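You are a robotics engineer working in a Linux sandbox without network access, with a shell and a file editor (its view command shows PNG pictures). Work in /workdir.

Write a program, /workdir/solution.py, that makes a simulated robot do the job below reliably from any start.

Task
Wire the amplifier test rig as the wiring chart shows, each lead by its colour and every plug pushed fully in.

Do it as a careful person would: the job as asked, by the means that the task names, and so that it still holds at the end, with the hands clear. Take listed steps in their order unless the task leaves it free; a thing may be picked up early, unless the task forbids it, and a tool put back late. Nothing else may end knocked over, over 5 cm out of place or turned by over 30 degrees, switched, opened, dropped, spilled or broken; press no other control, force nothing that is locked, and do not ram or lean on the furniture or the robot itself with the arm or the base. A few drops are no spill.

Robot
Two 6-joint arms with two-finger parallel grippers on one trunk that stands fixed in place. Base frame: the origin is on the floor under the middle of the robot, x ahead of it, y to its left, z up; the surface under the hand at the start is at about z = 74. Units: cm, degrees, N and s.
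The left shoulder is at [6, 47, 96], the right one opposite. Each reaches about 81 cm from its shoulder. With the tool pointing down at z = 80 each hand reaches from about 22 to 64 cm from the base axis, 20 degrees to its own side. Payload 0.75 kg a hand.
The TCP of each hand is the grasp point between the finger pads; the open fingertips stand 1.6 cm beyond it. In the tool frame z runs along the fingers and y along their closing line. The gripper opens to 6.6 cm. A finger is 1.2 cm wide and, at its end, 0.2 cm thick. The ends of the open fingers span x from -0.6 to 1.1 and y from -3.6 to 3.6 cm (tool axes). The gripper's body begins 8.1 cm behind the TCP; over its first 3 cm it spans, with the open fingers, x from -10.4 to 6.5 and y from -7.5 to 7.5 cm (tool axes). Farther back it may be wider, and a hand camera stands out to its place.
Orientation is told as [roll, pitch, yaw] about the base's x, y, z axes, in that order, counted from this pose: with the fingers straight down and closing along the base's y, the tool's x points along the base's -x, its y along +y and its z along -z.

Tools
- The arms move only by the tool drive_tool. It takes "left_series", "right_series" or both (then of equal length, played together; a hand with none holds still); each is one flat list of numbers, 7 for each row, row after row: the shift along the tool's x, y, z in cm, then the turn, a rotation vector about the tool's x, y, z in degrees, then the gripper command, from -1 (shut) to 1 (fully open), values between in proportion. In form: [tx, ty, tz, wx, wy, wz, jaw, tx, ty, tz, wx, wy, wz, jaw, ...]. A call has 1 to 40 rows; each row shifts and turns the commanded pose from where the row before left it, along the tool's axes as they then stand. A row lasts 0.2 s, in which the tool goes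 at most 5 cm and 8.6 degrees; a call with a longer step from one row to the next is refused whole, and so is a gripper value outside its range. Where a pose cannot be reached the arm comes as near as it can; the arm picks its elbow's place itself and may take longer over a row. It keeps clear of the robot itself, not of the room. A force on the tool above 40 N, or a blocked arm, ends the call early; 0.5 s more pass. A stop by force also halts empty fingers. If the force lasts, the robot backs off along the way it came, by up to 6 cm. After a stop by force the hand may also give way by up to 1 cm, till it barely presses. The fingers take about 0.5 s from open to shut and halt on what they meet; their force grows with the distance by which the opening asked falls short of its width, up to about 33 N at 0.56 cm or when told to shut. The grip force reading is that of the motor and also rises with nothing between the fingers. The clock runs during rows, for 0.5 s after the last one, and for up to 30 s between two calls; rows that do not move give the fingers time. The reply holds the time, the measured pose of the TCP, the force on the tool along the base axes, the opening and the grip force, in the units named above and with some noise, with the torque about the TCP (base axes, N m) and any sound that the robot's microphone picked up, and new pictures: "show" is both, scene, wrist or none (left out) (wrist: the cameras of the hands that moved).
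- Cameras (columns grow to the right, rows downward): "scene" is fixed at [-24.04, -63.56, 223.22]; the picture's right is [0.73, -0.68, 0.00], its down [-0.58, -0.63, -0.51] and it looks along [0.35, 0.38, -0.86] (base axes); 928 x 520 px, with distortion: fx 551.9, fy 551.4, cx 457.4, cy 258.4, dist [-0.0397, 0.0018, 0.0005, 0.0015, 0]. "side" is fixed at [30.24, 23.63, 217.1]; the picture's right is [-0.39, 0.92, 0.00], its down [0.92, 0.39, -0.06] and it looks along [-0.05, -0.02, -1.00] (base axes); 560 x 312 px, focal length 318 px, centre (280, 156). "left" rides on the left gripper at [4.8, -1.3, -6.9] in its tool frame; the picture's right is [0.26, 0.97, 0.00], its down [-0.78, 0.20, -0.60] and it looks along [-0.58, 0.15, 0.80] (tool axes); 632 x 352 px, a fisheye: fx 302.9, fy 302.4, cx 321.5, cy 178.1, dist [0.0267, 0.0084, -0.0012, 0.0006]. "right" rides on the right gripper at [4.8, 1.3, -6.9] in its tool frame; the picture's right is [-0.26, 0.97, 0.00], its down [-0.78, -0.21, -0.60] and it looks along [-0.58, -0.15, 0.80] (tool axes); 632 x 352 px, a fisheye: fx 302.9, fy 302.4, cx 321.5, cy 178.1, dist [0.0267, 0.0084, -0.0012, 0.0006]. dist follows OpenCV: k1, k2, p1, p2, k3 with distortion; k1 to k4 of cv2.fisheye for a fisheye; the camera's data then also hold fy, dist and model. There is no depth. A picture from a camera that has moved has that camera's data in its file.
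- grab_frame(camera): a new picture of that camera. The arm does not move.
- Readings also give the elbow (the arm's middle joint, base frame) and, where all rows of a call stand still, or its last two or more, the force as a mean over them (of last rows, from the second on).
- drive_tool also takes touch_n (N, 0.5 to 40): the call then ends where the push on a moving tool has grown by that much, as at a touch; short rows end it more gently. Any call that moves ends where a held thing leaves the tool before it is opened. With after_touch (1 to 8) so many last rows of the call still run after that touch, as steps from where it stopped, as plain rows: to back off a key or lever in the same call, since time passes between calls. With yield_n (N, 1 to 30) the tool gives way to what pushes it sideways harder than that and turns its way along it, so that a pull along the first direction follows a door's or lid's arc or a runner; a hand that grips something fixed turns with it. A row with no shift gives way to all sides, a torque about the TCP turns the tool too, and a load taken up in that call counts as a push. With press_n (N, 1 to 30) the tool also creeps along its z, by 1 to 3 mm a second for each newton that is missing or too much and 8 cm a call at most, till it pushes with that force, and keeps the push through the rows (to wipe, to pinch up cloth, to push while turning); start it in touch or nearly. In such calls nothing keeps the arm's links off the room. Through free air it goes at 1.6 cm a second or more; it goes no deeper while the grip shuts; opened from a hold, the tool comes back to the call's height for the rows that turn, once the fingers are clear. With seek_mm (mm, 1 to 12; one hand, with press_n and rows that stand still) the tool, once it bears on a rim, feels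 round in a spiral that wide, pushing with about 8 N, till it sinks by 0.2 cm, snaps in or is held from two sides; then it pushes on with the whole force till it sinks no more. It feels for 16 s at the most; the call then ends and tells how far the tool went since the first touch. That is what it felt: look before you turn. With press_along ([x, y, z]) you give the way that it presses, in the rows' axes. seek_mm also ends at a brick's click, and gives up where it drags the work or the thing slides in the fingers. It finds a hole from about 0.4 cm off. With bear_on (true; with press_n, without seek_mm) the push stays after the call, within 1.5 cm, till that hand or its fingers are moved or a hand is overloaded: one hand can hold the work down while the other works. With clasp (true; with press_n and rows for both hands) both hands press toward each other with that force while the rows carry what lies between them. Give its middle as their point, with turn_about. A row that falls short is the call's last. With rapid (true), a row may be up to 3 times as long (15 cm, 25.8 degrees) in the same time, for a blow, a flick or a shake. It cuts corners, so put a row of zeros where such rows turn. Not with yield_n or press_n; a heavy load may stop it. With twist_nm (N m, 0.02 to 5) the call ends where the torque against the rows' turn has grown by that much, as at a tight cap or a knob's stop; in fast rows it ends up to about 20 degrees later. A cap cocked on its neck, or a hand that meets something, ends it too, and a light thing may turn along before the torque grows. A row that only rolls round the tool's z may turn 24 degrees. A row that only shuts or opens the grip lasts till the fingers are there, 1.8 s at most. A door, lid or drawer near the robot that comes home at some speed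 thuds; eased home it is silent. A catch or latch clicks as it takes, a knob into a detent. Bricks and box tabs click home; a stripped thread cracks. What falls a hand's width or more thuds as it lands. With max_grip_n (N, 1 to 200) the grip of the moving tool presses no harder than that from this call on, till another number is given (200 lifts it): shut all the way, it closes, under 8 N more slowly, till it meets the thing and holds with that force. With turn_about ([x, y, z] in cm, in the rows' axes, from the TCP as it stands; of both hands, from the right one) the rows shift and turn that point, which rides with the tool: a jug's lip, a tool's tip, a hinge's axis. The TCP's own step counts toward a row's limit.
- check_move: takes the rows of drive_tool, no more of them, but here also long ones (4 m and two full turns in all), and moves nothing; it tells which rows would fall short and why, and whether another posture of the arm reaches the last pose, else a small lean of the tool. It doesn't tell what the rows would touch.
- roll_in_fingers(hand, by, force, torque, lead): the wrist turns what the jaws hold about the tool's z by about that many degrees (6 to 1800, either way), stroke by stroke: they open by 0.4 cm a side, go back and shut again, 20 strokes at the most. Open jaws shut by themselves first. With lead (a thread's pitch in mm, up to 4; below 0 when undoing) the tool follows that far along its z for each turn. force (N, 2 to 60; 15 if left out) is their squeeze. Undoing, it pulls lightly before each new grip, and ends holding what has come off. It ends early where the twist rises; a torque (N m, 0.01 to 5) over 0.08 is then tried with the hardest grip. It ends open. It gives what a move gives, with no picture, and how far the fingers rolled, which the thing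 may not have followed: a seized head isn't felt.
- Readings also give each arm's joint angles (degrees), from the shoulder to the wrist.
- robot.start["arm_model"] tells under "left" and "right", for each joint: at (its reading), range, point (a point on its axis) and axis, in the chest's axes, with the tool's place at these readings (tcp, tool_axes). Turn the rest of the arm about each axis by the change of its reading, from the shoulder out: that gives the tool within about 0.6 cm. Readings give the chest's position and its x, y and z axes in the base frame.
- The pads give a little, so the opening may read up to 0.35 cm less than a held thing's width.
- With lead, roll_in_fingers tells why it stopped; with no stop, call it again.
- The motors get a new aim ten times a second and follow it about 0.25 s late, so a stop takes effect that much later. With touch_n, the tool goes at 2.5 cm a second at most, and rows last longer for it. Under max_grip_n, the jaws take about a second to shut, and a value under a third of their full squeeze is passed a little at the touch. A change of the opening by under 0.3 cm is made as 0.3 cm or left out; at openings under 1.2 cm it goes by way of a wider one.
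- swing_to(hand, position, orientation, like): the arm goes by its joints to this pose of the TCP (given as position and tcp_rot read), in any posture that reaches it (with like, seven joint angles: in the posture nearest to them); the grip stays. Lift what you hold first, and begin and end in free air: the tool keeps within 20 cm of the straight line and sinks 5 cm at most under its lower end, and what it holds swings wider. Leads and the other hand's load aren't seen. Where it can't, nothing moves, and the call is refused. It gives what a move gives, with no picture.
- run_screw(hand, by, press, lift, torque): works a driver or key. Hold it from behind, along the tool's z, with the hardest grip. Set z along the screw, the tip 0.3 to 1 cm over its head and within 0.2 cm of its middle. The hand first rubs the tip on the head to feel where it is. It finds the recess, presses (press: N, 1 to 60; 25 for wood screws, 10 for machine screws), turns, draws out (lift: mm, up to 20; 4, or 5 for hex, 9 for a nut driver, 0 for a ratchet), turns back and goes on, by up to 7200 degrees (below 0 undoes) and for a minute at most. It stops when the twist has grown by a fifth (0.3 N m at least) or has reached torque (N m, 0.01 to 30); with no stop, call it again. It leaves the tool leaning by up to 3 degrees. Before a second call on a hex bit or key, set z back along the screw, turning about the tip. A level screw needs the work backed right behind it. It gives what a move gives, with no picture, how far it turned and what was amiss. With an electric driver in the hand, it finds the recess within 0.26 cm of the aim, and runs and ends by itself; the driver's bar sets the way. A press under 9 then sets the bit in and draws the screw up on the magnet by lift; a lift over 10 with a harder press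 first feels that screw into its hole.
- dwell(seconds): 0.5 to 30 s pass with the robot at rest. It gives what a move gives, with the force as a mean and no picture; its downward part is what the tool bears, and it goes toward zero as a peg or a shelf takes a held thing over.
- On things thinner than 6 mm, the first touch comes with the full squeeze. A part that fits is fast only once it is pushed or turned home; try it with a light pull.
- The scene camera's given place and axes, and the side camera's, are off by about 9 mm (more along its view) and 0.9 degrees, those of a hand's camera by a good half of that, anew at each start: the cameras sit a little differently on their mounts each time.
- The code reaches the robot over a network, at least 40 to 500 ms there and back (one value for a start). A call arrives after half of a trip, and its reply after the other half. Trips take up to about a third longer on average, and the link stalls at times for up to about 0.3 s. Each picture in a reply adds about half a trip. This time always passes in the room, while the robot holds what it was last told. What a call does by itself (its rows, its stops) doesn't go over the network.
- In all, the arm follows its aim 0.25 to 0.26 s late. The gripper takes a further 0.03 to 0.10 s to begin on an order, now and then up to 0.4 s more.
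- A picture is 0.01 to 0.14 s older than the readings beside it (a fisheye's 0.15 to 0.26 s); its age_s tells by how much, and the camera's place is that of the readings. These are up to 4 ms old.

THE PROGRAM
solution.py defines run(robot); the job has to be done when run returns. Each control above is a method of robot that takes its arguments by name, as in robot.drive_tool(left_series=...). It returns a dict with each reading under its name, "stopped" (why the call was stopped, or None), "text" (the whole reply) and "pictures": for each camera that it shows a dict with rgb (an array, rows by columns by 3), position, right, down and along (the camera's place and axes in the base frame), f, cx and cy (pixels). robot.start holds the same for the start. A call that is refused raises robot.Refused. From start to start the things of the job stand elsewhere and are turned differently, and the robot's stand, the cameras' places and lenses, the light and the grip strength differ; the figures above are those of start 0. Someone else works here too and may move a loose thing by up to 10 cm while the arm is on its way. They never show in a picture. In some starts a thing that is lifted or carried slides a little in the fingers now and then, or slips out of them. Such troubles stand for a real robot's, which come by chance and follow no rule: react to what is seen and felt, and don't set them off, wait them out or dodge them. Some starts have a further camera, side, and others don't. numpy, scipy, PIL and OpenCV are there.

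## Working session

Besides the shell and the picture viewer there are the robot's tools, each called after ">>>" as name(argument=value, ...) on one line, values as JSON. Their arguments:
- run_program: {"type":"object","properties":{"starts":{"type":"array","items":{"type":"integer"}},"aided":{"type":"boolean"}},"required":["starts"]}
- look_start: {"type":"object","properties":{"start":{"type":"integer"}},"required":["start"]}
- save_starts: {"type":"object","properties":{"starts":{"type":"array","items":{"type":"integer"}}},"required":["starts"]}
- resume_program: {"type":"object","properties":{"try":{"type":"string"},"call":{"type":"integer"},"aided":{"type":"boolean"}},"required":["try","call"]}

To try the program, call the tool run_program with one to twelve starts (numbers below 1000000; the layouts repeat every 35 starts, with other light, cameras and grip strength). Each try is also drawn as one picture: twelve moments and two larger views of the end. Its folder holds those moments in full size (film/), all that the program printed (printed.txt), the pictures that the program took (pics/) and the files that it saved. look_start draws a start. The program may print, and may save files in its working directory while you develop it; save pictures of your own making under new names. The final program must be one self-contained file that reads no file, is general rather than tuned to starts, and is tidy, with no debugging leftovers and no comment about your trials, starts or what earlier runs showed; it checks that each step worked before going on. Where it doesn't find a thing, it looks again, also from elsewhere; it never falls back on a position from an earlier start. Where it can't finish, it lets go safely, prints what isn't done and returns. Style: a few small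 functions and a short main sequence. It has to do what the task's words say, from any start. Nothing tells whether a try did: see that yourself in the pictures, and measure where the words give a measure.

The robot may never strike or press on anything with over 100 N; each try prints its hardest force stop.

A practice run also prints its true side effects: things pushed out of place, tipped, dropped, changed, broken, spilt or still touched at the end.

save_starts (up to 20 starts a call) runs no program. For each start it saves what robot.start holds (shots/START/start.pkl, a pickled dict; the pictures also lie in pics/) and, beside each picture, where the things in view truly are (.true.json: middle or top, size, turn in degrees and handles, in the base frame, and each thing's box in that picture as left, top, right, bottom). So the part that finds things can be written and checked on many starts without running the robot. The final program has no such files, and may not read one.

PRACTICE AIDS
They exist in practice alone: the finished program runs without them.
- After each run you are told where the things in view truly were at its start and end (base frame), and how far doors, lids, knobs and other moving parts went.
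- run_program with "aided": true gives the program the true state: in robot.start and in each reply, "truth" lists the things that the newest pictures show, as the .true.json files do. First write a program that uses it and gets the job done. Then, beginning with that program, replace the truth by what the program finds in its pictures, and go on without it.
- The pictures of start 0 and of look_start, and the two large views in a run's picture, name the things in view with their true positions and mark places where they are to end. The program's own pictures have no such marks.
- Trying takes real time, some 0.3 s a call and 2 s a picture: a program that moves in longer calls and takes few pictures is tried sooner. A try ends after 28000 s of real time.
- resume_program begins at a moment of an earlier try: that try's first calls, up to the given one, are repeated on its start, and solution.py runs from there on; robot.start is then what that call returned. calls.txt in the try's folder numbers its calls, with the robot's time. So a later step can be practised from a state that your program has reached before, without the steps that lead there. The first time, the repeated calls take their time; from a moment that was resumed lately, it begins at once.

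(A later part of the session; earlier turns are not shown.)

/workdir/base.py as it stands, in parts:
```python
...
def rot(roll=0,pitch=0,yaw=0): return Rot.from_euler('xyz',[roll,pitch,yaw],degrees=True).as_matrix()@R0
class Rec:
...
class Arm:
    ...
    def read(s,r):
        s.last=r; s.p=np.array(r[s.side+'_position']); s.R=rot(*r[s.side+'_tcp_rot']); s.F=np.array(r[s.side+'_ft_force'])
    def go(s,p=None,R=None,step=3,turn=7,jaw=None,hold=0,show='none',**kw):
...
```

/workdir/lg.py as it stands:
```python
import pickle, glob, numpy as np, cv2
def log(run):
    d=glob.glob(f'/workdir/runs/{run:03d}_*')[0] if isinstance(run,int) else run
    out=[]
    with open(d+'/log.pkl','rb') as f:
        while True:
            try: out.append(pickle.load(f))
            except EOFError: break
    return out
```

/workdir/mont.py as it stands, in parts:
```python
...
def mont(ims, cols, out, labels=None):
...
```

```bash
cd /workdir; cat base.py > solution.py; cat >> solution.py <<'E'
def run(robot):
    robot=Rec(robot)
    L,Rr=Arm(robot,'left'),Arm(robot,'right')
    c=np.array([29.0,58.7,74.6]); a=np.radians(178.); d=np.array([-np.sin(a),np.cos(a),0]); yaw=np.degrees(np.arctan2(d[1],d[0]))
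    g=c-0.9*d
    R=rot(0,-25,yaw)
    L.go(g+[0,0,12]-4*d,R,hold=2,show='wrist')
    for j in (0.5,0,-0.5,-0.66,-1): L.go(jaw=j,hold=3,show='wrist')
    L.go(g+[0,0,5]-1.0*R[:,2],R,jaw=0,hold=2,show='wrist')
    L.go(g+[0,0,2.5]-1.0*R[:,2],R,jaw=0,hold=2,show='wrist')
    L.go(g+[0,0,1.0]-1.0*R[:,2],R,jaw=0,hold=2,show='wrist')
    L.go(g+[0,0,-2]-1.0*R[:,2],R,step=0.3,touch_n=4,show='wrist')
    print(L.last['text'])
    L.cp=L.p.copy()
    L.go(L.cp+[0,0,0.3],jaw=0,hold=2,show='wrist')
    L.go(jaw=-1,hold=4,show='wrist')
    L.go(L.cp+[0,0,5],hold=2,show='wrist')
    print([t for t in L.last['truth'] if 'plug' in t['name']])
    L.go([38,39,82],rot(0,-25,0),hold=2,show='both')
    for p in ([42,39,79.5],[44,39,79.2],[45.5,39,79.2],[44,37.5,79.2],[44,40.5,79.2],[44,39,78]):
        L.go(p,hold=2,show='wrist')
    print([t for t in L.last['truth'] if 'plug' in t['name']])
E
```

```text
(no output)
```

>>> run_program(starts=[0], aided=true)

```text
start 0: the program ran to its end; ended at 38 s after 20 calls; force stops 0; side effects: rig black lead a is still touched; picture: runs/004_start0/film.png
truly, at the start (base frame, cm): patch lead middle [36.1, 70.9, 74.2]; banana plug middle [36.5, 59.5, 74.6], turned -168.0 degrees; banana plug middle [40.2, 60.3, 74.6], turned -168.0 degrees; patch lead middle [23.2, 85.1, 74.2]; banana plug middle [26.0, 74.1, 74.6], turned -156.0 degrees; banana plug middle [29.4, 75.7, 74.6], turned -156.0 degrees; patch lead middle [32.1, 69.8, 74.4]; banana plug middle [29.0, 58.7, 74.6], turned 178.0 degrees; banana plug middle [32.8, 58.6, 74.6], turned 178.0 degrees; patch lead middle [34.0, -70.1, 74.2]; jack plug middle [35.7, -60.9, 74.6], turned 8.0 degrees; jack plug middle [39.5, -60.4, 74.6], turned 8.0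 degrees; patch lead middle [25.6, -58.8, 74.2]; banana plug middle [24.3, -47.5, 74.6], turned -3.0 degrees; banana plug middle [28.1, -47.7, 74.6], turned -3.0 degrees; patch lead middle [43.2, -60.8, 74.2]
truly, at the end (base frame, cm): patch lead middle [36.1, 70.9, 74.2]; banana plug middle [36.5, 59.5, 74.6], turned -168.0 degrees; banana plug middle [40.2, 60.3, 74.6], turned -168.0 degrees; patch lead middle [23.2, 85.1, 74.2]; banana plug middle [25.9, 74.1, 74.6], turned -158.0 degrees; banana plug middle [29.4, 75.6, 74.6], turned -157.0 degrees; patch lead middle [31.8, 42.7, 74.9]; banana plug middle [44.6, 39.2, 77.2], turned -90.0 degrees; banana plug middle [37.6, 54.7, 74.6], turned -33.0 degrees; patch lead middle [34.0, -70.1, 74.2]; jack plug middle [35.7, -60.9, 74.6], turned 8.0 degrees; jack plug middle [39.5, -60.4, 74.6], turned 8.0 degrees; patch lead middle [25.6, -58.8, 74.2]; banana plug middle [24.3, -47.5, 74.6], turned -3.0 degrees; banana plug middle [28.1, -47.7, 74.6], turned -3.0 degrees; patch lead middle [43.2, -60.8, 74.2]
 75.1]}, {'name': 'jack plug', 'centre': [39.5, -60.4, 74.6], 'size': [1.1, 1.1, 4.9], 'yaw': 8.0, 'tilt': 90, 'foot_top_z': [74.0, 75.1]}, {'name': 'banana plug', 'centre': [24.3, -47.5, 74.6], 'size': [1.1, 1.1, 5.1], 'yaw': -3.0, 'tilt': 90, 'foot_top_z': [74.0, 75.1]}, {'name': 'banana plug', 'centre': [28.1, -47.7, 74.6], 'size': [1.1, 1.1, 5.1], 'yaw': -3.0, 'tilt': 90, 'foot_top_z': [74.0, 75.1]}]
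left t 28.7 cmd [38. 39. 82.] err [-0.36  0.28  0.28] rerr [-0.1 -0.   0.3] F [-9.3  4.4  3.4] w 1.02 None
left t 30.5 cmd [42.  39.  79.5] err [-0.39  0.22  0.23] rerr [0.2 0.3 0.1] F [-9.5  2.5  6.3] w 1.02 None
left t 31.9 cmd [44.  39.  79.2] err [-0.39  0.16  0.34] rerr [-0.1  0.1  0.1] F [-10.7   2.9   4.2] w 1.02 None
left t 33.3 cmd [45.5 39.  79.2] err [-0.43  0.12  0.35] rerr [0.  0.1 0. ] F [-11.5   2.4   3.5] w 1.02 None
left t 34.7 cmd [44.  37.5 79.2] err [-0.07  0.33 -0.1 ] rerr [0.2 0.3 0.3] F [ 6.2 -0.8 -5.5] w 1.02 None
left t 36.2 cmd [44.  40.5 79.2] err [-0.34  0.13 -0.5 ] rerr [0.5 1.2 0. ] F [11.3 -3.6 -7.5] w 1.02 None
left t 37.6 cmd [44. 39. 78.] err [-0.23  0.41  0.59] rerr [0.2 0.  0.3] F [-7.2  2.   5.6] w 1.02 None
[{'name': 'banana plug', 'centre': [40.2, 60.3, 74.6], 'size': [1.1, 1.1, 5.1], 'yaw': -168.0, 'tilt': 90, 'foot_top_z': [74.0, 75.1]}, {'name': 'banana plug', 'centre': [25.9, 74.1, 74.6], 'size': [1.1, 1.1, 5.1], 'yaw': -158.0, 'tilt': 90, 'foot_top_z': [74.0, 75.1]}, {'name': 'banana plug', 'centre': [29.4, 75.6, 74.6], 'size': [1.1, 1.1, 5.1], 'yaw': -157.0, 'tilt': 90, 'foot_top_z': [74.0, 75.1]}, {'name': 'banana plug', 'centre': [44.6, 39.2, 77.2], 'size': [1.1, 1.1, 5.1], 'yaw': -90.0, 'tilt': 90, 'foot_top_z': [76.6, 77.8]}, {'name': 'banana plug', 'centre': [37.6, 54.7, 74.6], 'size': [1.1, 1.1, 5.1], 'yaw': -33.0, 'tilt': 90, 'foot_top_z': [74.0, 75.1]}, {'name': 'jack plug', 'centre': [35.7, -60.9, 74.6], 'size': [1.1, 1.1, 4.9], 'yaw': 8.0, 'tilt': 90, 'foot_top_z': [74.0, 75.1]}, {'name': 'jack plug', 'centre': [39.5, -60.4, 74.6], 'size': [1.1, 1.1, 4.9], 'yaw': 8.0, 'tilt': 90, 'foot_top_z': [74.0, 75.1]}, {'name': 'banana plug', 'centre': [24.3, -47.5, 74.6], 'size': [1.1, 1.1, 5.1], 'yaw': -3.0, 'tilt': 90, 'foot_top_z':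 [74.0, 75.1]}, {'name': 'banana plug', 'centre': [28.1, -47.7, 74.6], 'size': [1.1, 1.1, 5.1], 'yaw': -3.0, 'tilt': 90, 'foot_top_z': [74.0, 75.1]}, {'name': 'banana plug', 'centre': [41.2, -49.6, 74.6], 'size': [1.1, 1.1, 5.1], 'yaw': 0.0, 'tilt': 90, 'foot_top_z': [74.0, 75.1]}]
```

```bash
cd /workdir; grep '^left t' runs/004_start0/printed.txt | head -14; grep -v '^left\|^right\|^chest\|^\[' runs/004_start0/printed.txt; cat > show.py <<'E'
import sys
from lg import *; from mont import *
run=int(sys.argv[1]); ks=eval(sys.argv[2]); cols=int(sys.argv[3]) if len(sys.argv)>3 else 3
L=log(run); ims=[];lab=[]
for k in ks:
    r=L[k][2]; P=r.get('pictures',{k:r} if 'rgb' in r else {})
    for c,p in P.items():
        if c in('left','right'): ims.append(p['rgb'][::-1,::-1,::-1].copy()); lab.append(f'{k} {c}')
mont(ims,cols,'v/a.png',lab)
E
python3 show.py 4 "[1,3,6,8,10,12,13,14,15,16,17,19]"
```

```text
left t 3.9 cmd [29.17 63.6  86.6 ] err [-0.03 -0.34 -0.02] rerr [-0.7 -0.2 -0.1] F [-5.5 -7.8  2.2] w 6.59 None
left t 5.9 cmd [29.17 63.6  86.6 ] err [-0.01 -0.29 -0.03] rerr [-0.7 -0.2 -0.1] F [-7.3 -7.7  0.4] w 4.99 None
left t 7.7 cmd [29.17 63.6  86.6 ] err [-0.   -0.28  0.01] rerr [-0.6 -0.2 -0.2] F [-6.8 -7.1  0.1] w 3.3 None
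left t 9.5 cmd [29.17 63.6  86.6 ] err [ 0.02 -0.25  0.  ] rerr [-0.6 -0.2 -0.2] F [-6.8 -7.3  0.5] w 1.7 None
left t 11.2 cmd [29.17 63.6  86.6 ] err [ 0.02 -0.21  0.  ] rerr [-0.6 -0.2 -0.2] F [-3.7 -4.8  2.1] w 1.09 None
left t 13.0 cmd [29.17 63.6  86.6 ] err [ 0.04 -0.19  0.  ] rerr [-0.6 -0.2 -0.2] F [-3.6 -4.9  2.6] w 0.0 None
left t 14.8 cmd [29.05 60.02 80.51] err [0.17 0.14 0.33] rerr [-0.  -0.5 -0.1] F [2.2 3.  5.2] w 3.3 None
left t 16.2 cmd [29.05 60.02 78.01] err [0.33 0.05 0.25] rerr [-0.  -0.6 -0.1] F [3.  3.  5.1] w 3.3 None
left t 17.7 cmd [29.05 60.02 76.51] err [ 0.22 -0.12  0.13] rerr [-0.3 -0.4 -0.1] F [-1.  -0.1  5.8] w 3.3 None
left t 19.5 cmd [29.05 60.02 73.51] err [ 0.19 -0.18  2.33] rerr [-0.5 -0.3 -0.1] F [-3.7 -3.1  1.6] w 3.3 stopped in row 5 (left hand): the force on the tool changed by as much as was asked; the commanded pose now lies on the row's line, as far along as the tool got
left t 20.9 cmd [29.24 59.84 76.14] err [-0.1  -0.08 -0.23] rerr [-0.7  0.   0. ] F [ 0.6  1.1 -3.6] w 3.3 None
left t 22.9 cmd [29.24 59.84 76.14] err [-0.12 -0.09 -0.22] rerr [-0.7  0.2  0. ] F [0.7 1.5 0. ] w 1.02 None
left t 24.6 cmd [29.24 59.84 81.14] err [-0.41 -0.28 -0.6 ] rerr [-1.3  0.9 -0.2] F [  2.1   0.9 -10.3] w 1.02 None
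left t 28.7 cmd [38. 39. 82.] err [-0.36  0.28  0.28] rerr [-0.1 -0.   0.3] F [-9.3  4.4  3.4] w 1.02 None
time: 19.5
stopped in row 5 (left hand): the force on the tool changed by as much as was asked; the commanded pose now lies on the row's line, as far along as the tool got
```

View /workdir/v/a.png

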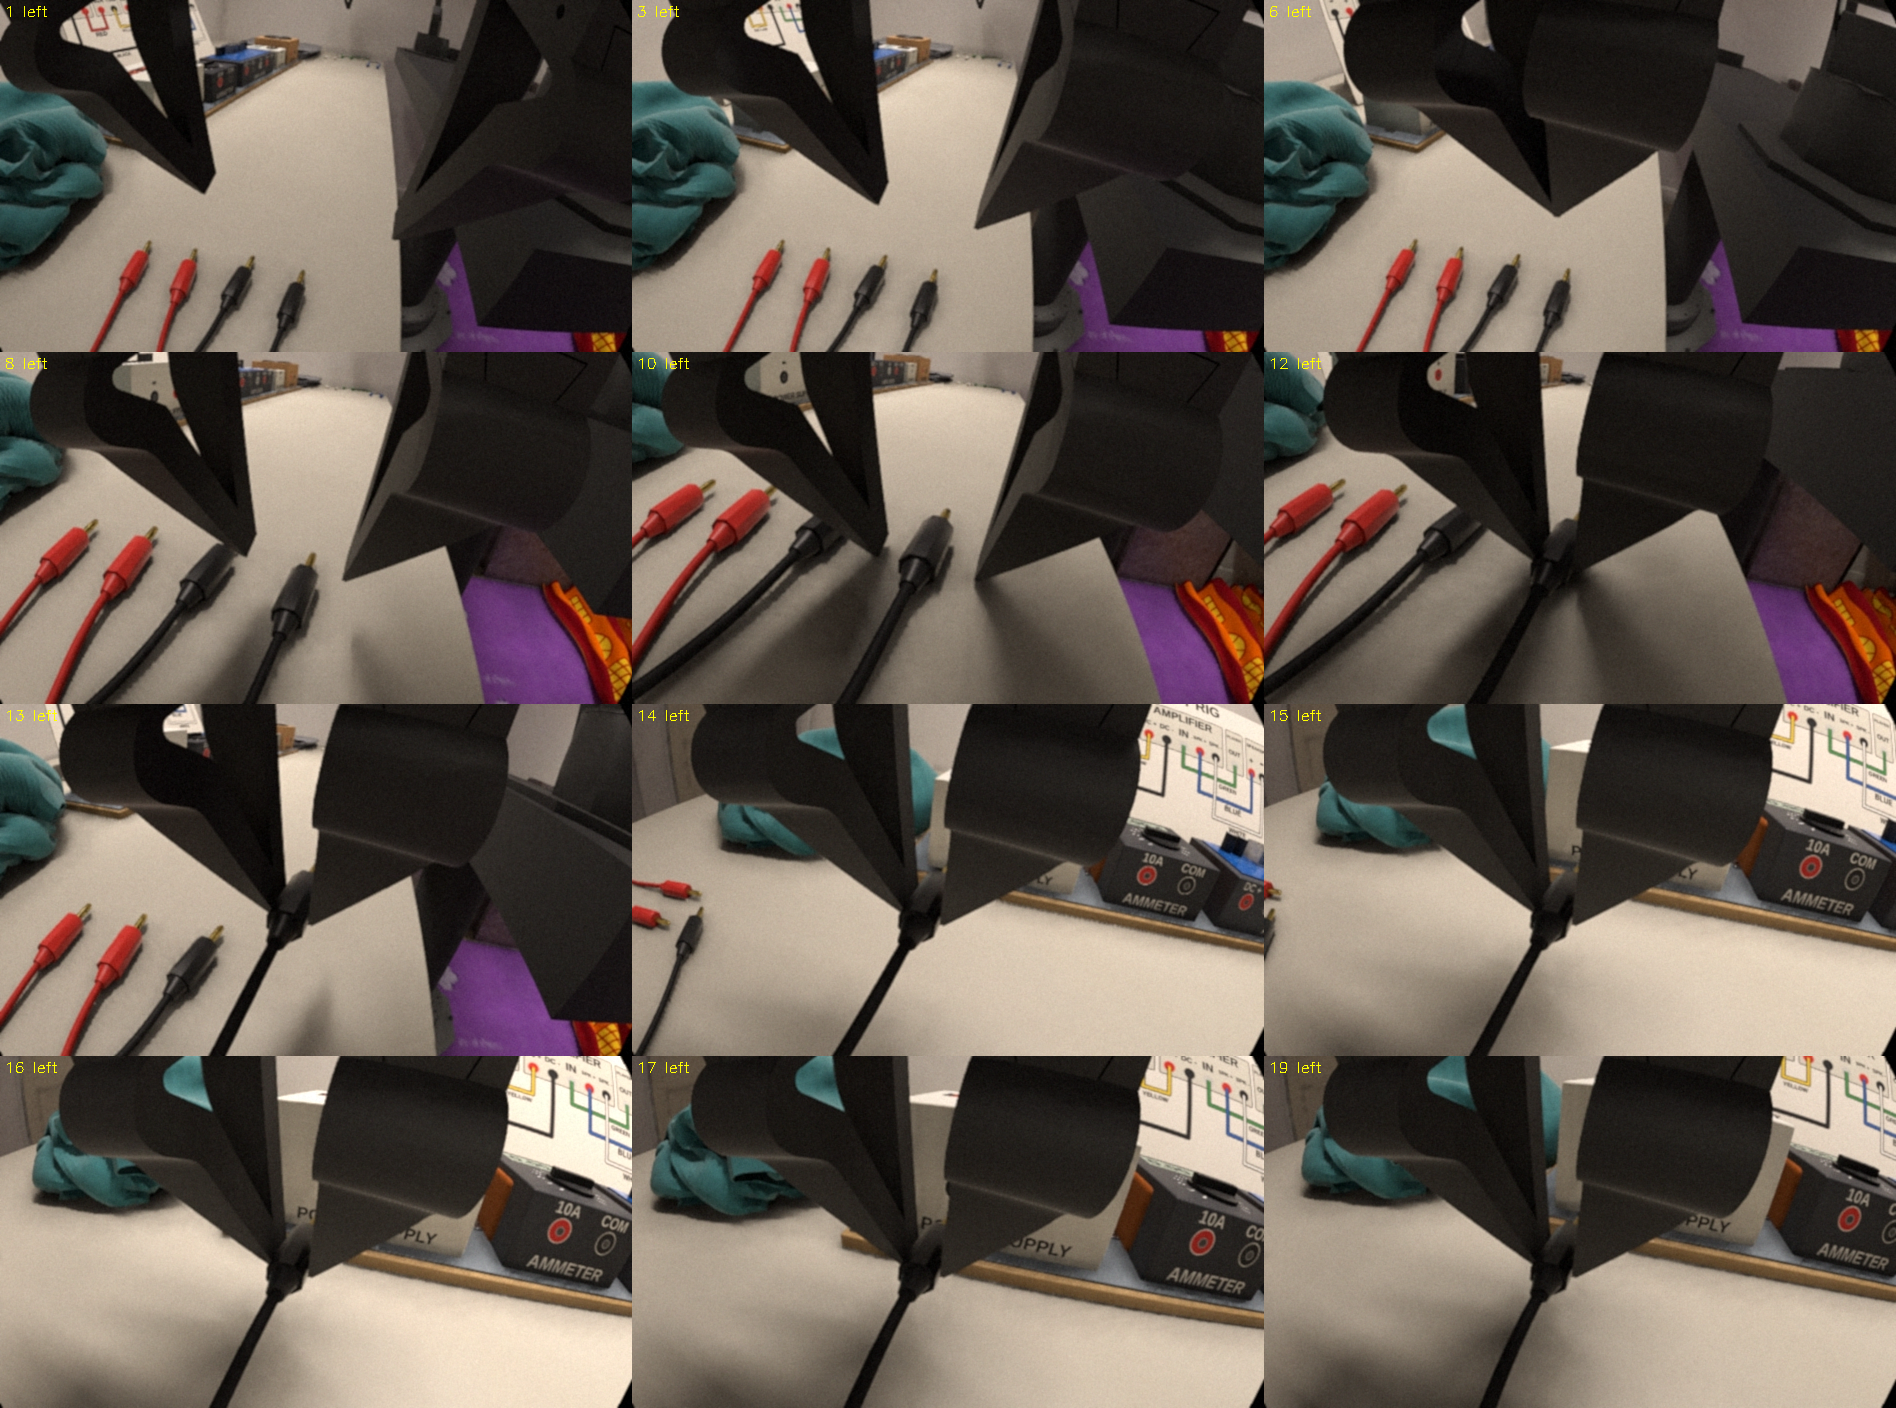

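```bash
cd /workdir; cat runs/004_start0/calls.txt | cut -c1-150 | tail -4; cat >> base.py <<'E'
def near(r,p):
    T=[t for t in r.get('truth',[]) if 'plug' in t['name']]
    if not T: return None
    t=min(T,key=lambda t:np.linalg.norm(np.array(t['centre'])-p)); return t['centre'],t['yaw'],t['tilt']
def extra(r): return ' | '.join(l for l in r['text'].split('\n') if not l.startswith(('left_','right_','chest','time','left joints','right joints')))
E
cat base.py > solution.py; cat >> solution.py <<'E'
def run(robot):
    robot=Rec(robot)
    L=Arm(robot,'left'); L.cp=np.array([44,39,78.]); L.cR=rot(0,-25,0); L.jaw=-1
    for i in range(4):
        c=np.array(near(L.last,L.p)[0]); L.go(L.cp+np.array([47.5,39.0,78.6])-c,hold=2,show='wrist'); print(near(L.last,L.p))
    r=robot.drive_tool(left_series=[0,0,0,0,0,0,-1]*5,press_n=12,press_along=list(L.R.T@[1,0,0]),seek_mm=6,show='wrist')
    L.read(r); print(r['time'],L.p,r['left_tcp_rot'],L.F,near(r,L.p),extra(r))
    r=robot.drive_tool(left_series=[0,0,0,0,0,0,-1]*15,press_n=25,press_along=list(L.R.T@[1,0,0]),show='wrist')
    L.read(r); print(r['time'],L.p,r['left_tcp_rot'],L.F,near(r,L.p),extra(r))
    r=robot.drive_tool(left_series=[0,0,0,0,0,0,0]*3,show='wrist')
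    L.read(r); print(r['time'],L.p,r['left_tcp_rot'],L.F,near(r,L.p),extra(r))
    L.cp=L.p.copy();L.jaw=0
    L.go(L.cp+[-1,0,4],hold=2,show='wrist');print(near(L.last,L.p))
    L.go(L.cp+[-3,-8,-2],jaw=1,hold=2,show='wrist');print(near(L.last,L.p))
E
```

```text
17 33.3 s drive_tool
18 34.7 s drive_tool
19 36.2 s drive_tool
20 37.6 s drive_tool
```

>>> resume_program(try="004_start0", call=20, aided=true)

```text
start 0: the program ran to its end; ended at 64 s after 9 calls; force stops 0; side effects: none; picture: runs/005_start0/film.png
truly, at the start (base frame, cm): patch lead middle [36.1, 70.9, 74.2]; banana plug middle [36.5, 59.5, 74.6], turned -168.0 degrees; banana plug middle [40.2, 60.3, 74.6], turned -168.0 degrees; patch lead middle [23.2, 85.1, 74.2]; banana plug middle [26.0, 74.1, 74.6], turned -156.0 degrees; banana plug middle [29.4, 75.7, 74.6], turned -156.0 degrees; patch lead middle [32.1, 69.8, 74.4]; banana plug middle [29.0, 58.7, 74.6], turned 178.0 degrees; banana plug middle [32.8, 58.6, 74.6], turned 178.0 degrees; patch lead middle [34.0, -70.1, 74.2]; jack plug middle [35.7, -60.9, 74.6], turned 8.0 degrees; jack plug middle [39.5, -60.4, 74.6], turned 8.0 degrees; patch lead middle [25.6, -58.8, 74.2]; banana plug middle [24.3, -47.5, 74.6], turned -3.0 degrees; banana plug middle [28.1, -47.7, 74.6], turned -3.0 degrees; patch lead middle [43.2, -60.8, 74.2]
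truly, at the end (base frame, cm): patch lead middle [36.1, 70.9, 74.2]; banana plug middle [36.5, 59.5, 74.6], turned -168.0 degrees; banana plug middle [40.2, 60.3, 74.6], turned -168.0 degrees; patch lead middle [23.2, 85.1, 74.2]; patch lead middle [46.7, 41.2, 75.3]; banana plug middle [62.8, 38.0, 78.3], turned -100.0 degrees; banana plug middle [38.3, 55.2, 74.6], turned 23.0 degrees; patch lead middle [34.0, -70.1, 74.2]; jack plug middle [35.7, -60.9, 74.6], turned 8.0 degrees; jack plug middle [39.5, -60.4, 74.6], turned 8.0 degrees; patch lead middle [25.6, -58.8, 74.2]; banana plug middle [24.3, -47.5, 74.6], turned -3.0 degrees; banana plug middle [28.1, -47.7, 74.6], turned -3.0 degrees; patch lead middle [43.2, -60.8, 74.2]; banana plug middle [41.2, -49.6, 74.6], turned 0.0 degrees; banana plug middle [45.0, -49.6, 74.6], turned 0.0 degrees
left t 39.2 cmd [46.9 38.8 79.4] err [-0.38  0.2   0.42] rerr [-0.  -0.  -0.1] F [-12.    3.1   4.2] w 1.02 None
([47.3, 38.7, 78.4], -91.0, 90)
left t 40.7 cmd [47.1 39.1 79.6] err [-0.43  0.15  0.31] rerr [ 0.1  0.1 -0.1] F [-10.8   2.    1.6] w 1.02 None
([47.5, 39.0, 78.5], -91.0, 89)
left t 42.1 cmd [47.1 39.1 79.7] err [-0.4   0.19  0.22] rerr [ 0.1  0.2 -0.1] F [-7.7  2.   1. ] w 1.02 None
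([47.5, 39.0, 78.5], -90.0, 89)
left t 43.5 cmd [47.1 39.1 79.8] err [-0.39  0.22  0.09] rerr [0.1 0.3 0. ] F [-7.3  1.8 -0.1] w 1.02 None
([47.5, 39.1, 78.5], -90.0, 89)
54.3 [54.29 39.03 79.8 ] [0.3, -23.8, -1.1] [-18.5   2.7   4. ] ([55.0, 38.8, 78.4], -91.0, 89) the left tool went since the first touch: [5.37, -0.24, 0.0]
58.2 [62.16 38.25 79.76] [0.9, -23.6, -3.3] [-24.7   0.6   3.4] ([62.8, 37.9, 78.4], -98.0, 89) 
60.0 [62.52 39.19 79.92] [0.5, -24.1, -0.8] [-13.2   1.9   2.8] ([62.8, 38.0, 78.3], -100.0, 90) 
left t 61.6 cmd [61.52 39.19 83.92] err [ 0.23  0.18 -1.47] rerr [ 0.6  1.7 -0.3] F [18.5 -4.  -5.6] w 3.33 None
([62.8, 38.0, 78.3], -100.0, 90)
left t 63.4 cmd [58.52 31.19 81.92] err [ 0.08  0.41 -1.1 ] rerr [ 0.7  1.4 -0.3] F [14.1 -3.9 -4.4] w 6.59 None
([62.8, 38.0, 78.3], -100.0, 90)
```

View /workdir/runs/005_start0/film.png

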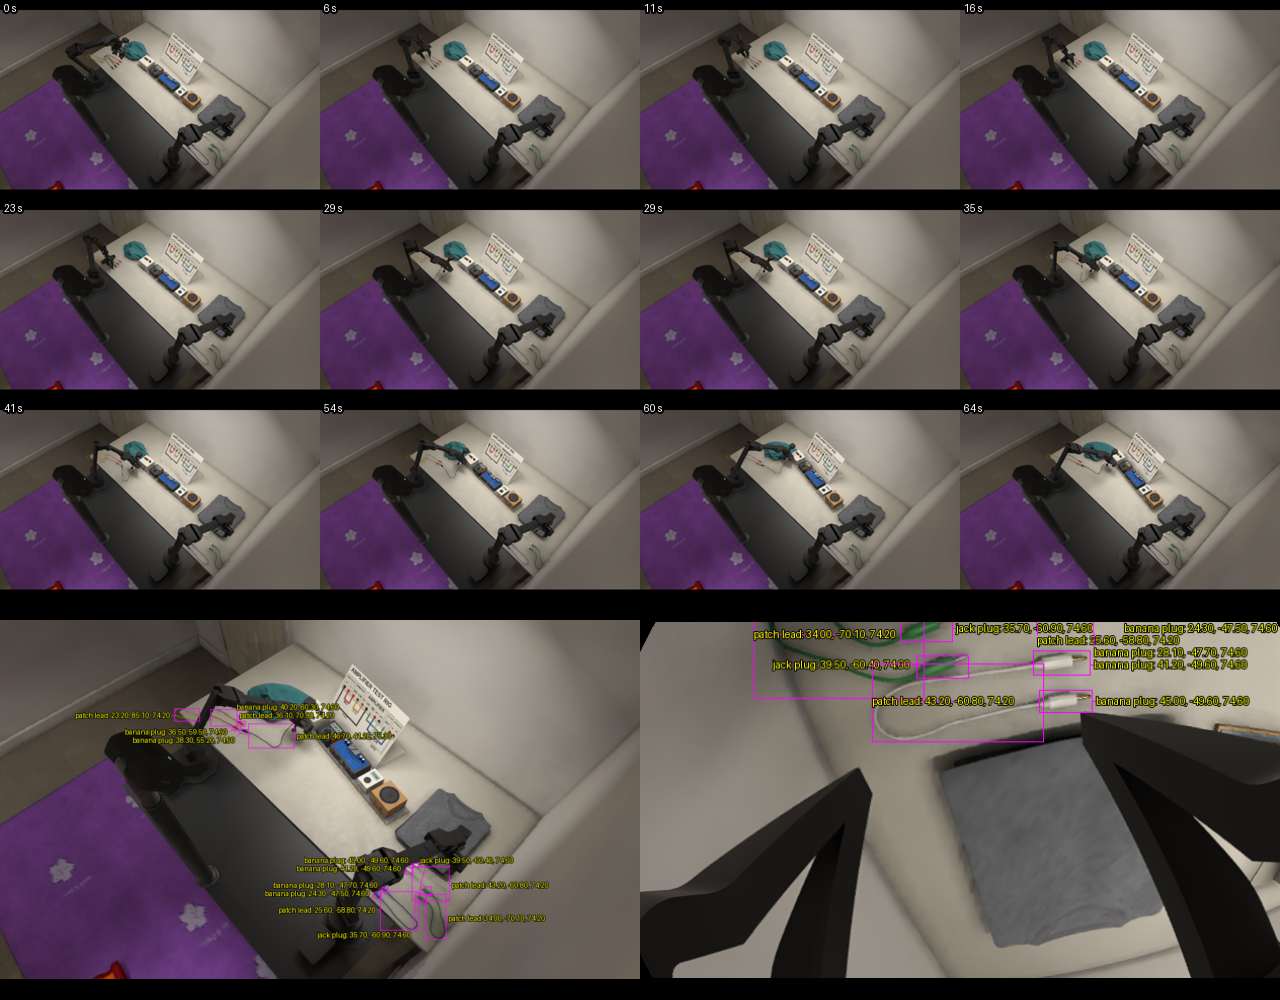

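```bash
cd /workdir; python3 show.py 5 "[4,5,6,7,8,9]"
```

```text
(no output)
```

View /workdir/v/a.png

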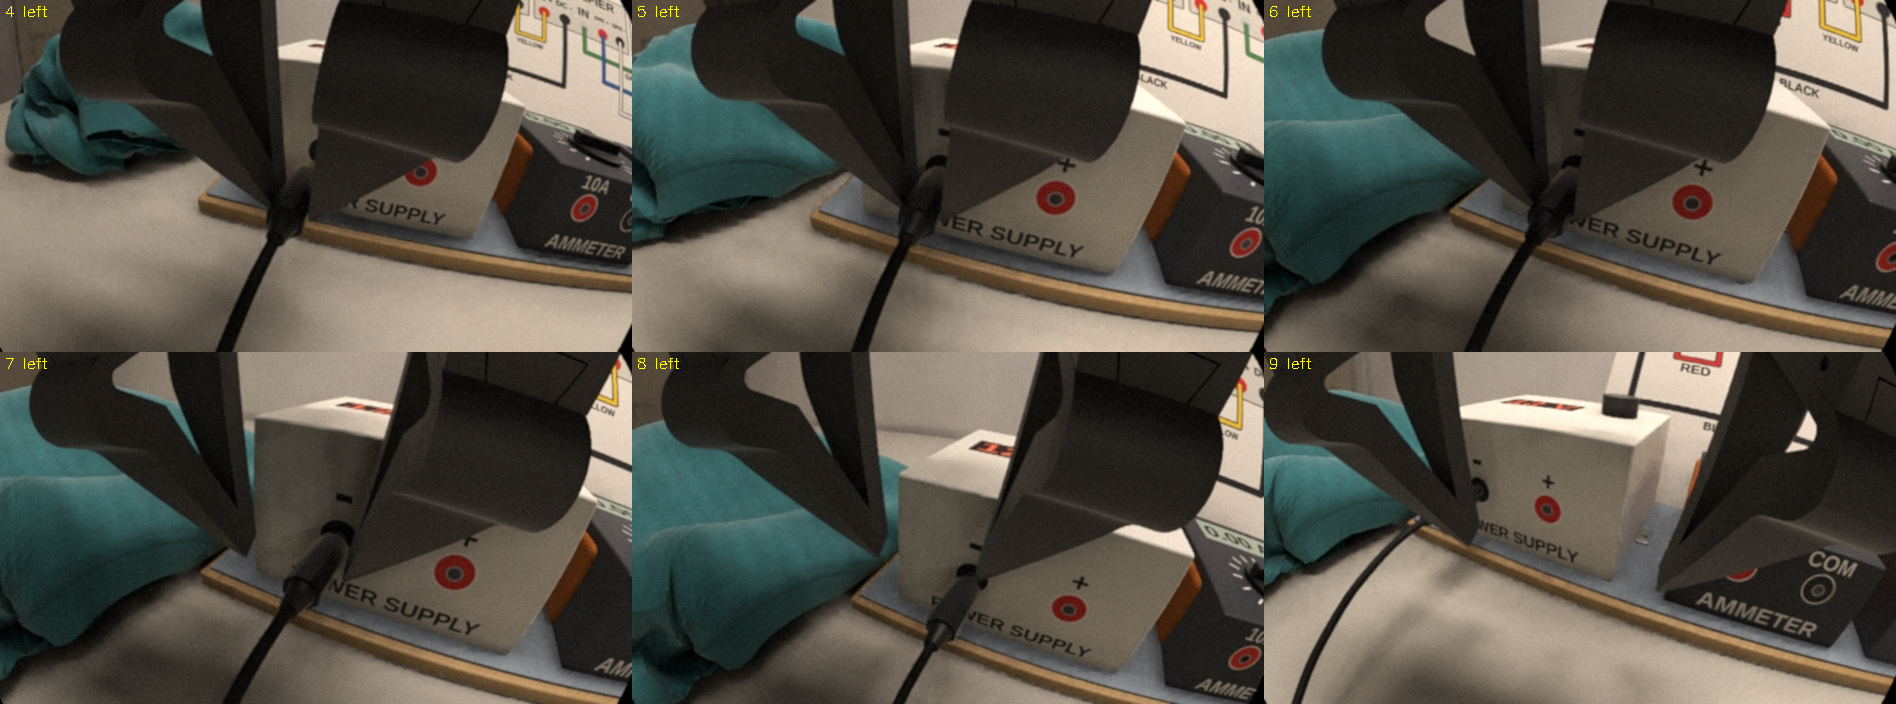

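```bash
cd /workdir; cat > zoom.py <<'E'
import sys
from lg import *; from mont import *
ims=[];lab=[]
for run,k,x,y in eval(sys.argv[1]):
    r=log(run)[k][2]; P=r.get('pictures',{'left':r})
    p=[p for c,p in P.items() if c in('left','right')][0]
    h=int(sys.argv[2]) if len(sys.argv)>2 else 60
    a=cv2.getRectSubPix(p['rgb'][::-1,::-1,::-1].copy(),(2*h,2*h),(x,y))
    a=(255*(a/255)**0.6).astype(np.uint8)
    ims.append(cv2.resize(a,(420,420),interpolation=cv2.INTER_CUBIC)); lab.append(f'{run}/{k}')
mont(ims,4,'v/a.png',lab)
E
python3 zoom.py "[(5,7,320,210),(5,8,325,245),(4,8,300,235),(4,10,295,195)]"
```

```text
(no output)
```

View /workdir/v/a.png

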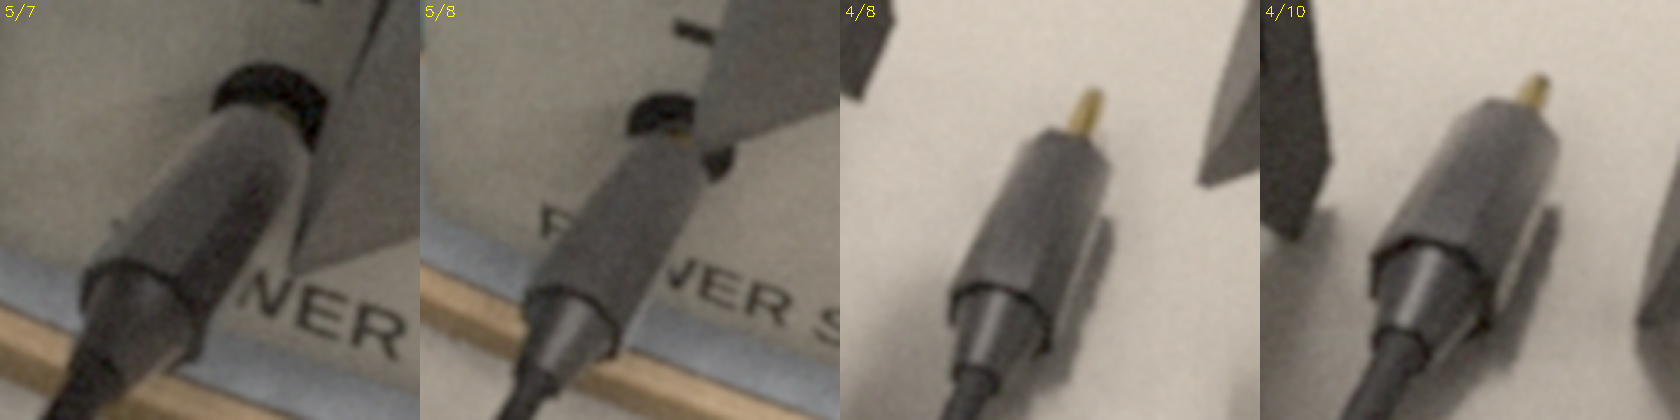

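```bash
cd /workdir; cat base.py > solution.py; cat >> solution.py <<'E'
def run(robot):
    robot=Rec(robot)
    L,Rr=Arm(robot,'left'),Arm(robot,'right')
    Rr.go([35,-45,100],rot())
    for y,yaw in ((44,-20),(36,0),(27,0),(18,0),(10,0)):
        L.go([51,y,91],rot(0,0 if y>20 else -10,yaw),hold=2,show='wrist')
    for y,x,z,roll,pitch,yaw in ((2,46,84,-25,-25,0),(8,46,82,-15,-25,0),(14,45,82,0,-25,10),(22,45,82,0,-10,0),(30,45,82,0,-25,0),(37,45,82,0,-25,0),(46,45,82,0,-15,-25),(30,32,84,0,-25,-10),(12,32,84,0,-25,0),(22,46,80,20,-10,0)):
        L.go([x,y,z],rot(roll,pitch,yaw),hold=2,show='wrist')
    L.go([35,40,96],rot(),hold=2)
    Rr.go([35,-25,94],rot())
    for y,yaw in ((-30,20),(-22,0),(-12,0),(-3,0)):
        Rr.go([51 if y<-15 else 49,y,91],rot(0 if y<-15 else 10,0 if y<-15 else -10,yaw),hold=2,show='wrist')
    for y,x,z,roll,pitch,yaw in ((4,45,84,25,-25,0),(-3,45,82,15,-25,0),(-10,45,82,0,-25,-10),(-17,45,82,0,-10,0),(-23,45,82,0,-25,0),(-32,45,82,0,-15,25),(-15,32,84,0,-25,10),(0,32,84,0,-25,0),(-12,46,80,-10,-15,0)):
        Rr.go([x,y,z],rot(roll,pitch,yaw),hold=2,show='wrist')
    Rr.go([35,-25,92],rot())
E
```

```text
(no output)
```

>>> run_program(starts=[0], aided=true)

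```text
start 0: the program ran to its end; ended at 68 s after 32 calls; force stops 0; side effects: none; picture: runs/006_start0/film.png
truly, at the start (base frame, cm): patch lead middle [36.1, 70.9, 74.2]; banana plug middle [36.5, 59.5, 74.6], turned -168.0 degrees; banana plug middle [40.2, 60.3, 74.6], turned -168.0 degrees; patch lead middle [23.2, 85.1, 74.2]; banana plug middle [26.0, 74.1, 74.6], turned -156.0 degrees; banana plug middle [29.4, 75.7, 74.6], turned -156.0 degrees; patch lead middle [32.1, 69.8, 74.4]; banana plug middle [29.0, 58.7, 74.6], turned 178.0 degrees; banana plug middle [32.8, 58.6, 74.6], turned 178.0 degrees; patch lead middle [34.0, -70.1, 74.2]; jack plug middle [35.7, -60.9, 74.6], turned 8.0 degrees; jack plug middle [39.5, -60.4, 74.6], turned 8.0 degrees; patch lead middle [25.6, -58.8, 74.2]; banana plug middle [24.3, -47.5, 74.6], turned -3.0 degrees; banana plug middle [28.1, -47.7, 74.6], turned -3.0 degrees; patch lead middle [43.2, -60.8, 74.2]
truly, at the end (base frame, cm): patch lead middle [36.1, 70.9, 74.2]; banana plug middle [36.5, 59.5, 74.6], turned -168.0 degrees; banana plug middle [40.2, 60.3, 74.6], turned -168.0 degrees; patch lead middle [23.2, 85.1, 74.2]; banana plug middle [26.0, 74.1, 74.6], turned -156.0 degrees; banana plug middle [29.4, 75.7, 74.6], turned -156.0 degrees; patch lead middle [32.1, 69.8, 74.4]; banana plug middle [29.0, 58.7, 74.6], turned 178.0 degrees; banana plug middle [32.8, 58.6, 74.6], turned 178.0 degrees; patch lead middle [34.0, -70.1, 74.2]; jack plug middle [35.7, -60.9, 74.6], turned 8.0 degrees; jack plug middle [39.5, -60.4, 74.6], turned 8.0 degrees; patch lead middle [25.6, -58.8, 74.2]; banana plug middle [24.3, -47.5, 74.6], turned -3.0 degrees; banana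 plug middle [28.1, -47.7, 74.6], turned -3.0 degrees; patch lead middle [43.2, -60.8, 74.2]
 [45. 22. 82.] err [-0.13  0.21 -1.55] rerr [ 0.9  1.2 -0.2] F [ 8.5 -7.9 -7.4] w 6.59 None
left t 21.6 cmd [45. 30. 82.] err [-0.25  0.18 -1.15] rerr [ 1.   1.3 -0. ] F [11.2 -7.4 -5.7] w 6.59 None
left t 23.4 cmd [45. 37. 82.] err [-0.18 -0.05 -0.87] rerr [ 0.7  1.4 -0.2] F [12.1 -5.9 -6.9] w 6.59 None
left t 25.4 cmd [45. 46. 82.] err [-0.42 -0.25 -0.31] rerr [-0.2  0.5  0.1] F [-8.7 -2.7 -1.7] w 6.59 None
left t 28.1 cmd [32. 30. 84.] err [ 0.28  0.1  -0.35] rerr [0.3 0.1 0.2] F [11.4 -5.7 -6.4] w 6.59 None
left t 30.5 cmd [32. 12. 84.] err [0.03 0.32 0.01] rerr [ 0.3 -0.1  0.1] F [-4.7 12.4  2.7] w 6.59 None
left t 32.9 cmd [46. 22. 80.] err [-0.3   0.13  0.22] rerr [ 0.2 -0.2 -0.3] F [-13.3  10.4   2.5] w 6.59 None
left t 35.9 cmd [35. 40. 96.] err [ 0.24  0.   -0.45] rerr [0.1 0.5 0.1] F [12.2 -3.9 -0.6] w 6.59 None
right t 38.1 cmd [ 35. -25.  94.] err [-0.22 -0.65 -0.04] rerr [-0.8 -0.2 -0. ] F [-8.6 -6.6 -0.6] w 6.59 None
right t 40.4 cmd [ 51. -30.  91.] err [-0.23  0.07  0.08] rerr [-0.6 -0.3  0.1] F [-16.7  -5.6  -2.7] w 6.59 None
right t 42.2 cmd [ 51. -22.  91.] err [-0.13 -0.33  0.04] rerr [-0.8 -0.3 -0.2] F [-17.5  -9.6  -2.3] w 6.59 None
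right t 44.2 cmd [ 49. -12.  91.] err [ 0.23 -0.24 -0.68] rerr [-1.5  0.3  0.1] F [8.5 7.2 3. ] w 6.59 None
right t 46.0 cmd [49. -3. 91.] err [ 0.12 -0.19 -0.27] rerr [-1.2 -0.1  0.2] F [-19.8 -20.5  -4. ] w 6.59 None
right t 48.1 cmd [45.  4. 84.] err [ 0.11 -0.66 -2.47] rerr [-2.6  0.8 -0.3] F [11.5 15.2 -3.1] w 6.59 None
right t 49.9 cmd [45. -3. 82.] err [-0.13 -0.45 -2.56] rerr [-2.5  0.9  0.1] F [10.5 12.7 -7.8] w 6.59 None
right t 51.9 cmd [ 45. -10.  82.] err [-0.12 -0.6  -2.1 ] rerr [-2.3  1.1  0.1] F [ 3.4  5.4 -6.2] w 6.59 None
right t 53.7 cmd [ 45. -17.  82.] err [-0.2  -0.27 -1.8 ] rerr [-1.9  0.8  0.1] F [11.8 10.9 -7.6] w 6.59 None
right t 55.6 cmd [ 45. -23.  82.] err [-0.21 -0.3  -1.33] rerr [-1.8  1.2  0.1] F [ 8.8  9.6 -5.3] w 6.59 None
right t 57.6 cmd [ 45. -32.  82.] err [-0.05 -0.06 -1.06] rerr [-1.1  0.9  0.2] F [ 9.4  5.  -7.7] w 6.59 None
right t 60.4 cmd [ 32. -15.  84.] err [ 0.15 -0.72 -0.48] rerr [-0.9 -0.4 -0.1] F [-4.4 -9.1  1.3] w 6.59 None
right t 62.6 cmd [32.  0. 84.] err [ 0.16 -0.67 -0.59] rerr [-0.9 -0.6  0.2] F [ -4.7 -15.2   1.6] w 6.59 None
right t 65.2 cmd [ 46. -12.  80.] err [ 0.09 -0.26 -0.19] rerr [-0.9 -0.7  0.2] F [-12.6 -13.2   2.7] w 6.59 None
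right t 67.5 cmd [ 35. -25.  92.] err [ 0.27 -0.02 -0.95] rerr [-1.4  0.  -0.1] F [ 9.7  8.4 -2.1] w 6.59 None
```

```bash
cd /workdir; python3 show.py 6 "[2,3,4,5,6,19,20,21,22]"
```

```text
(no output)
```

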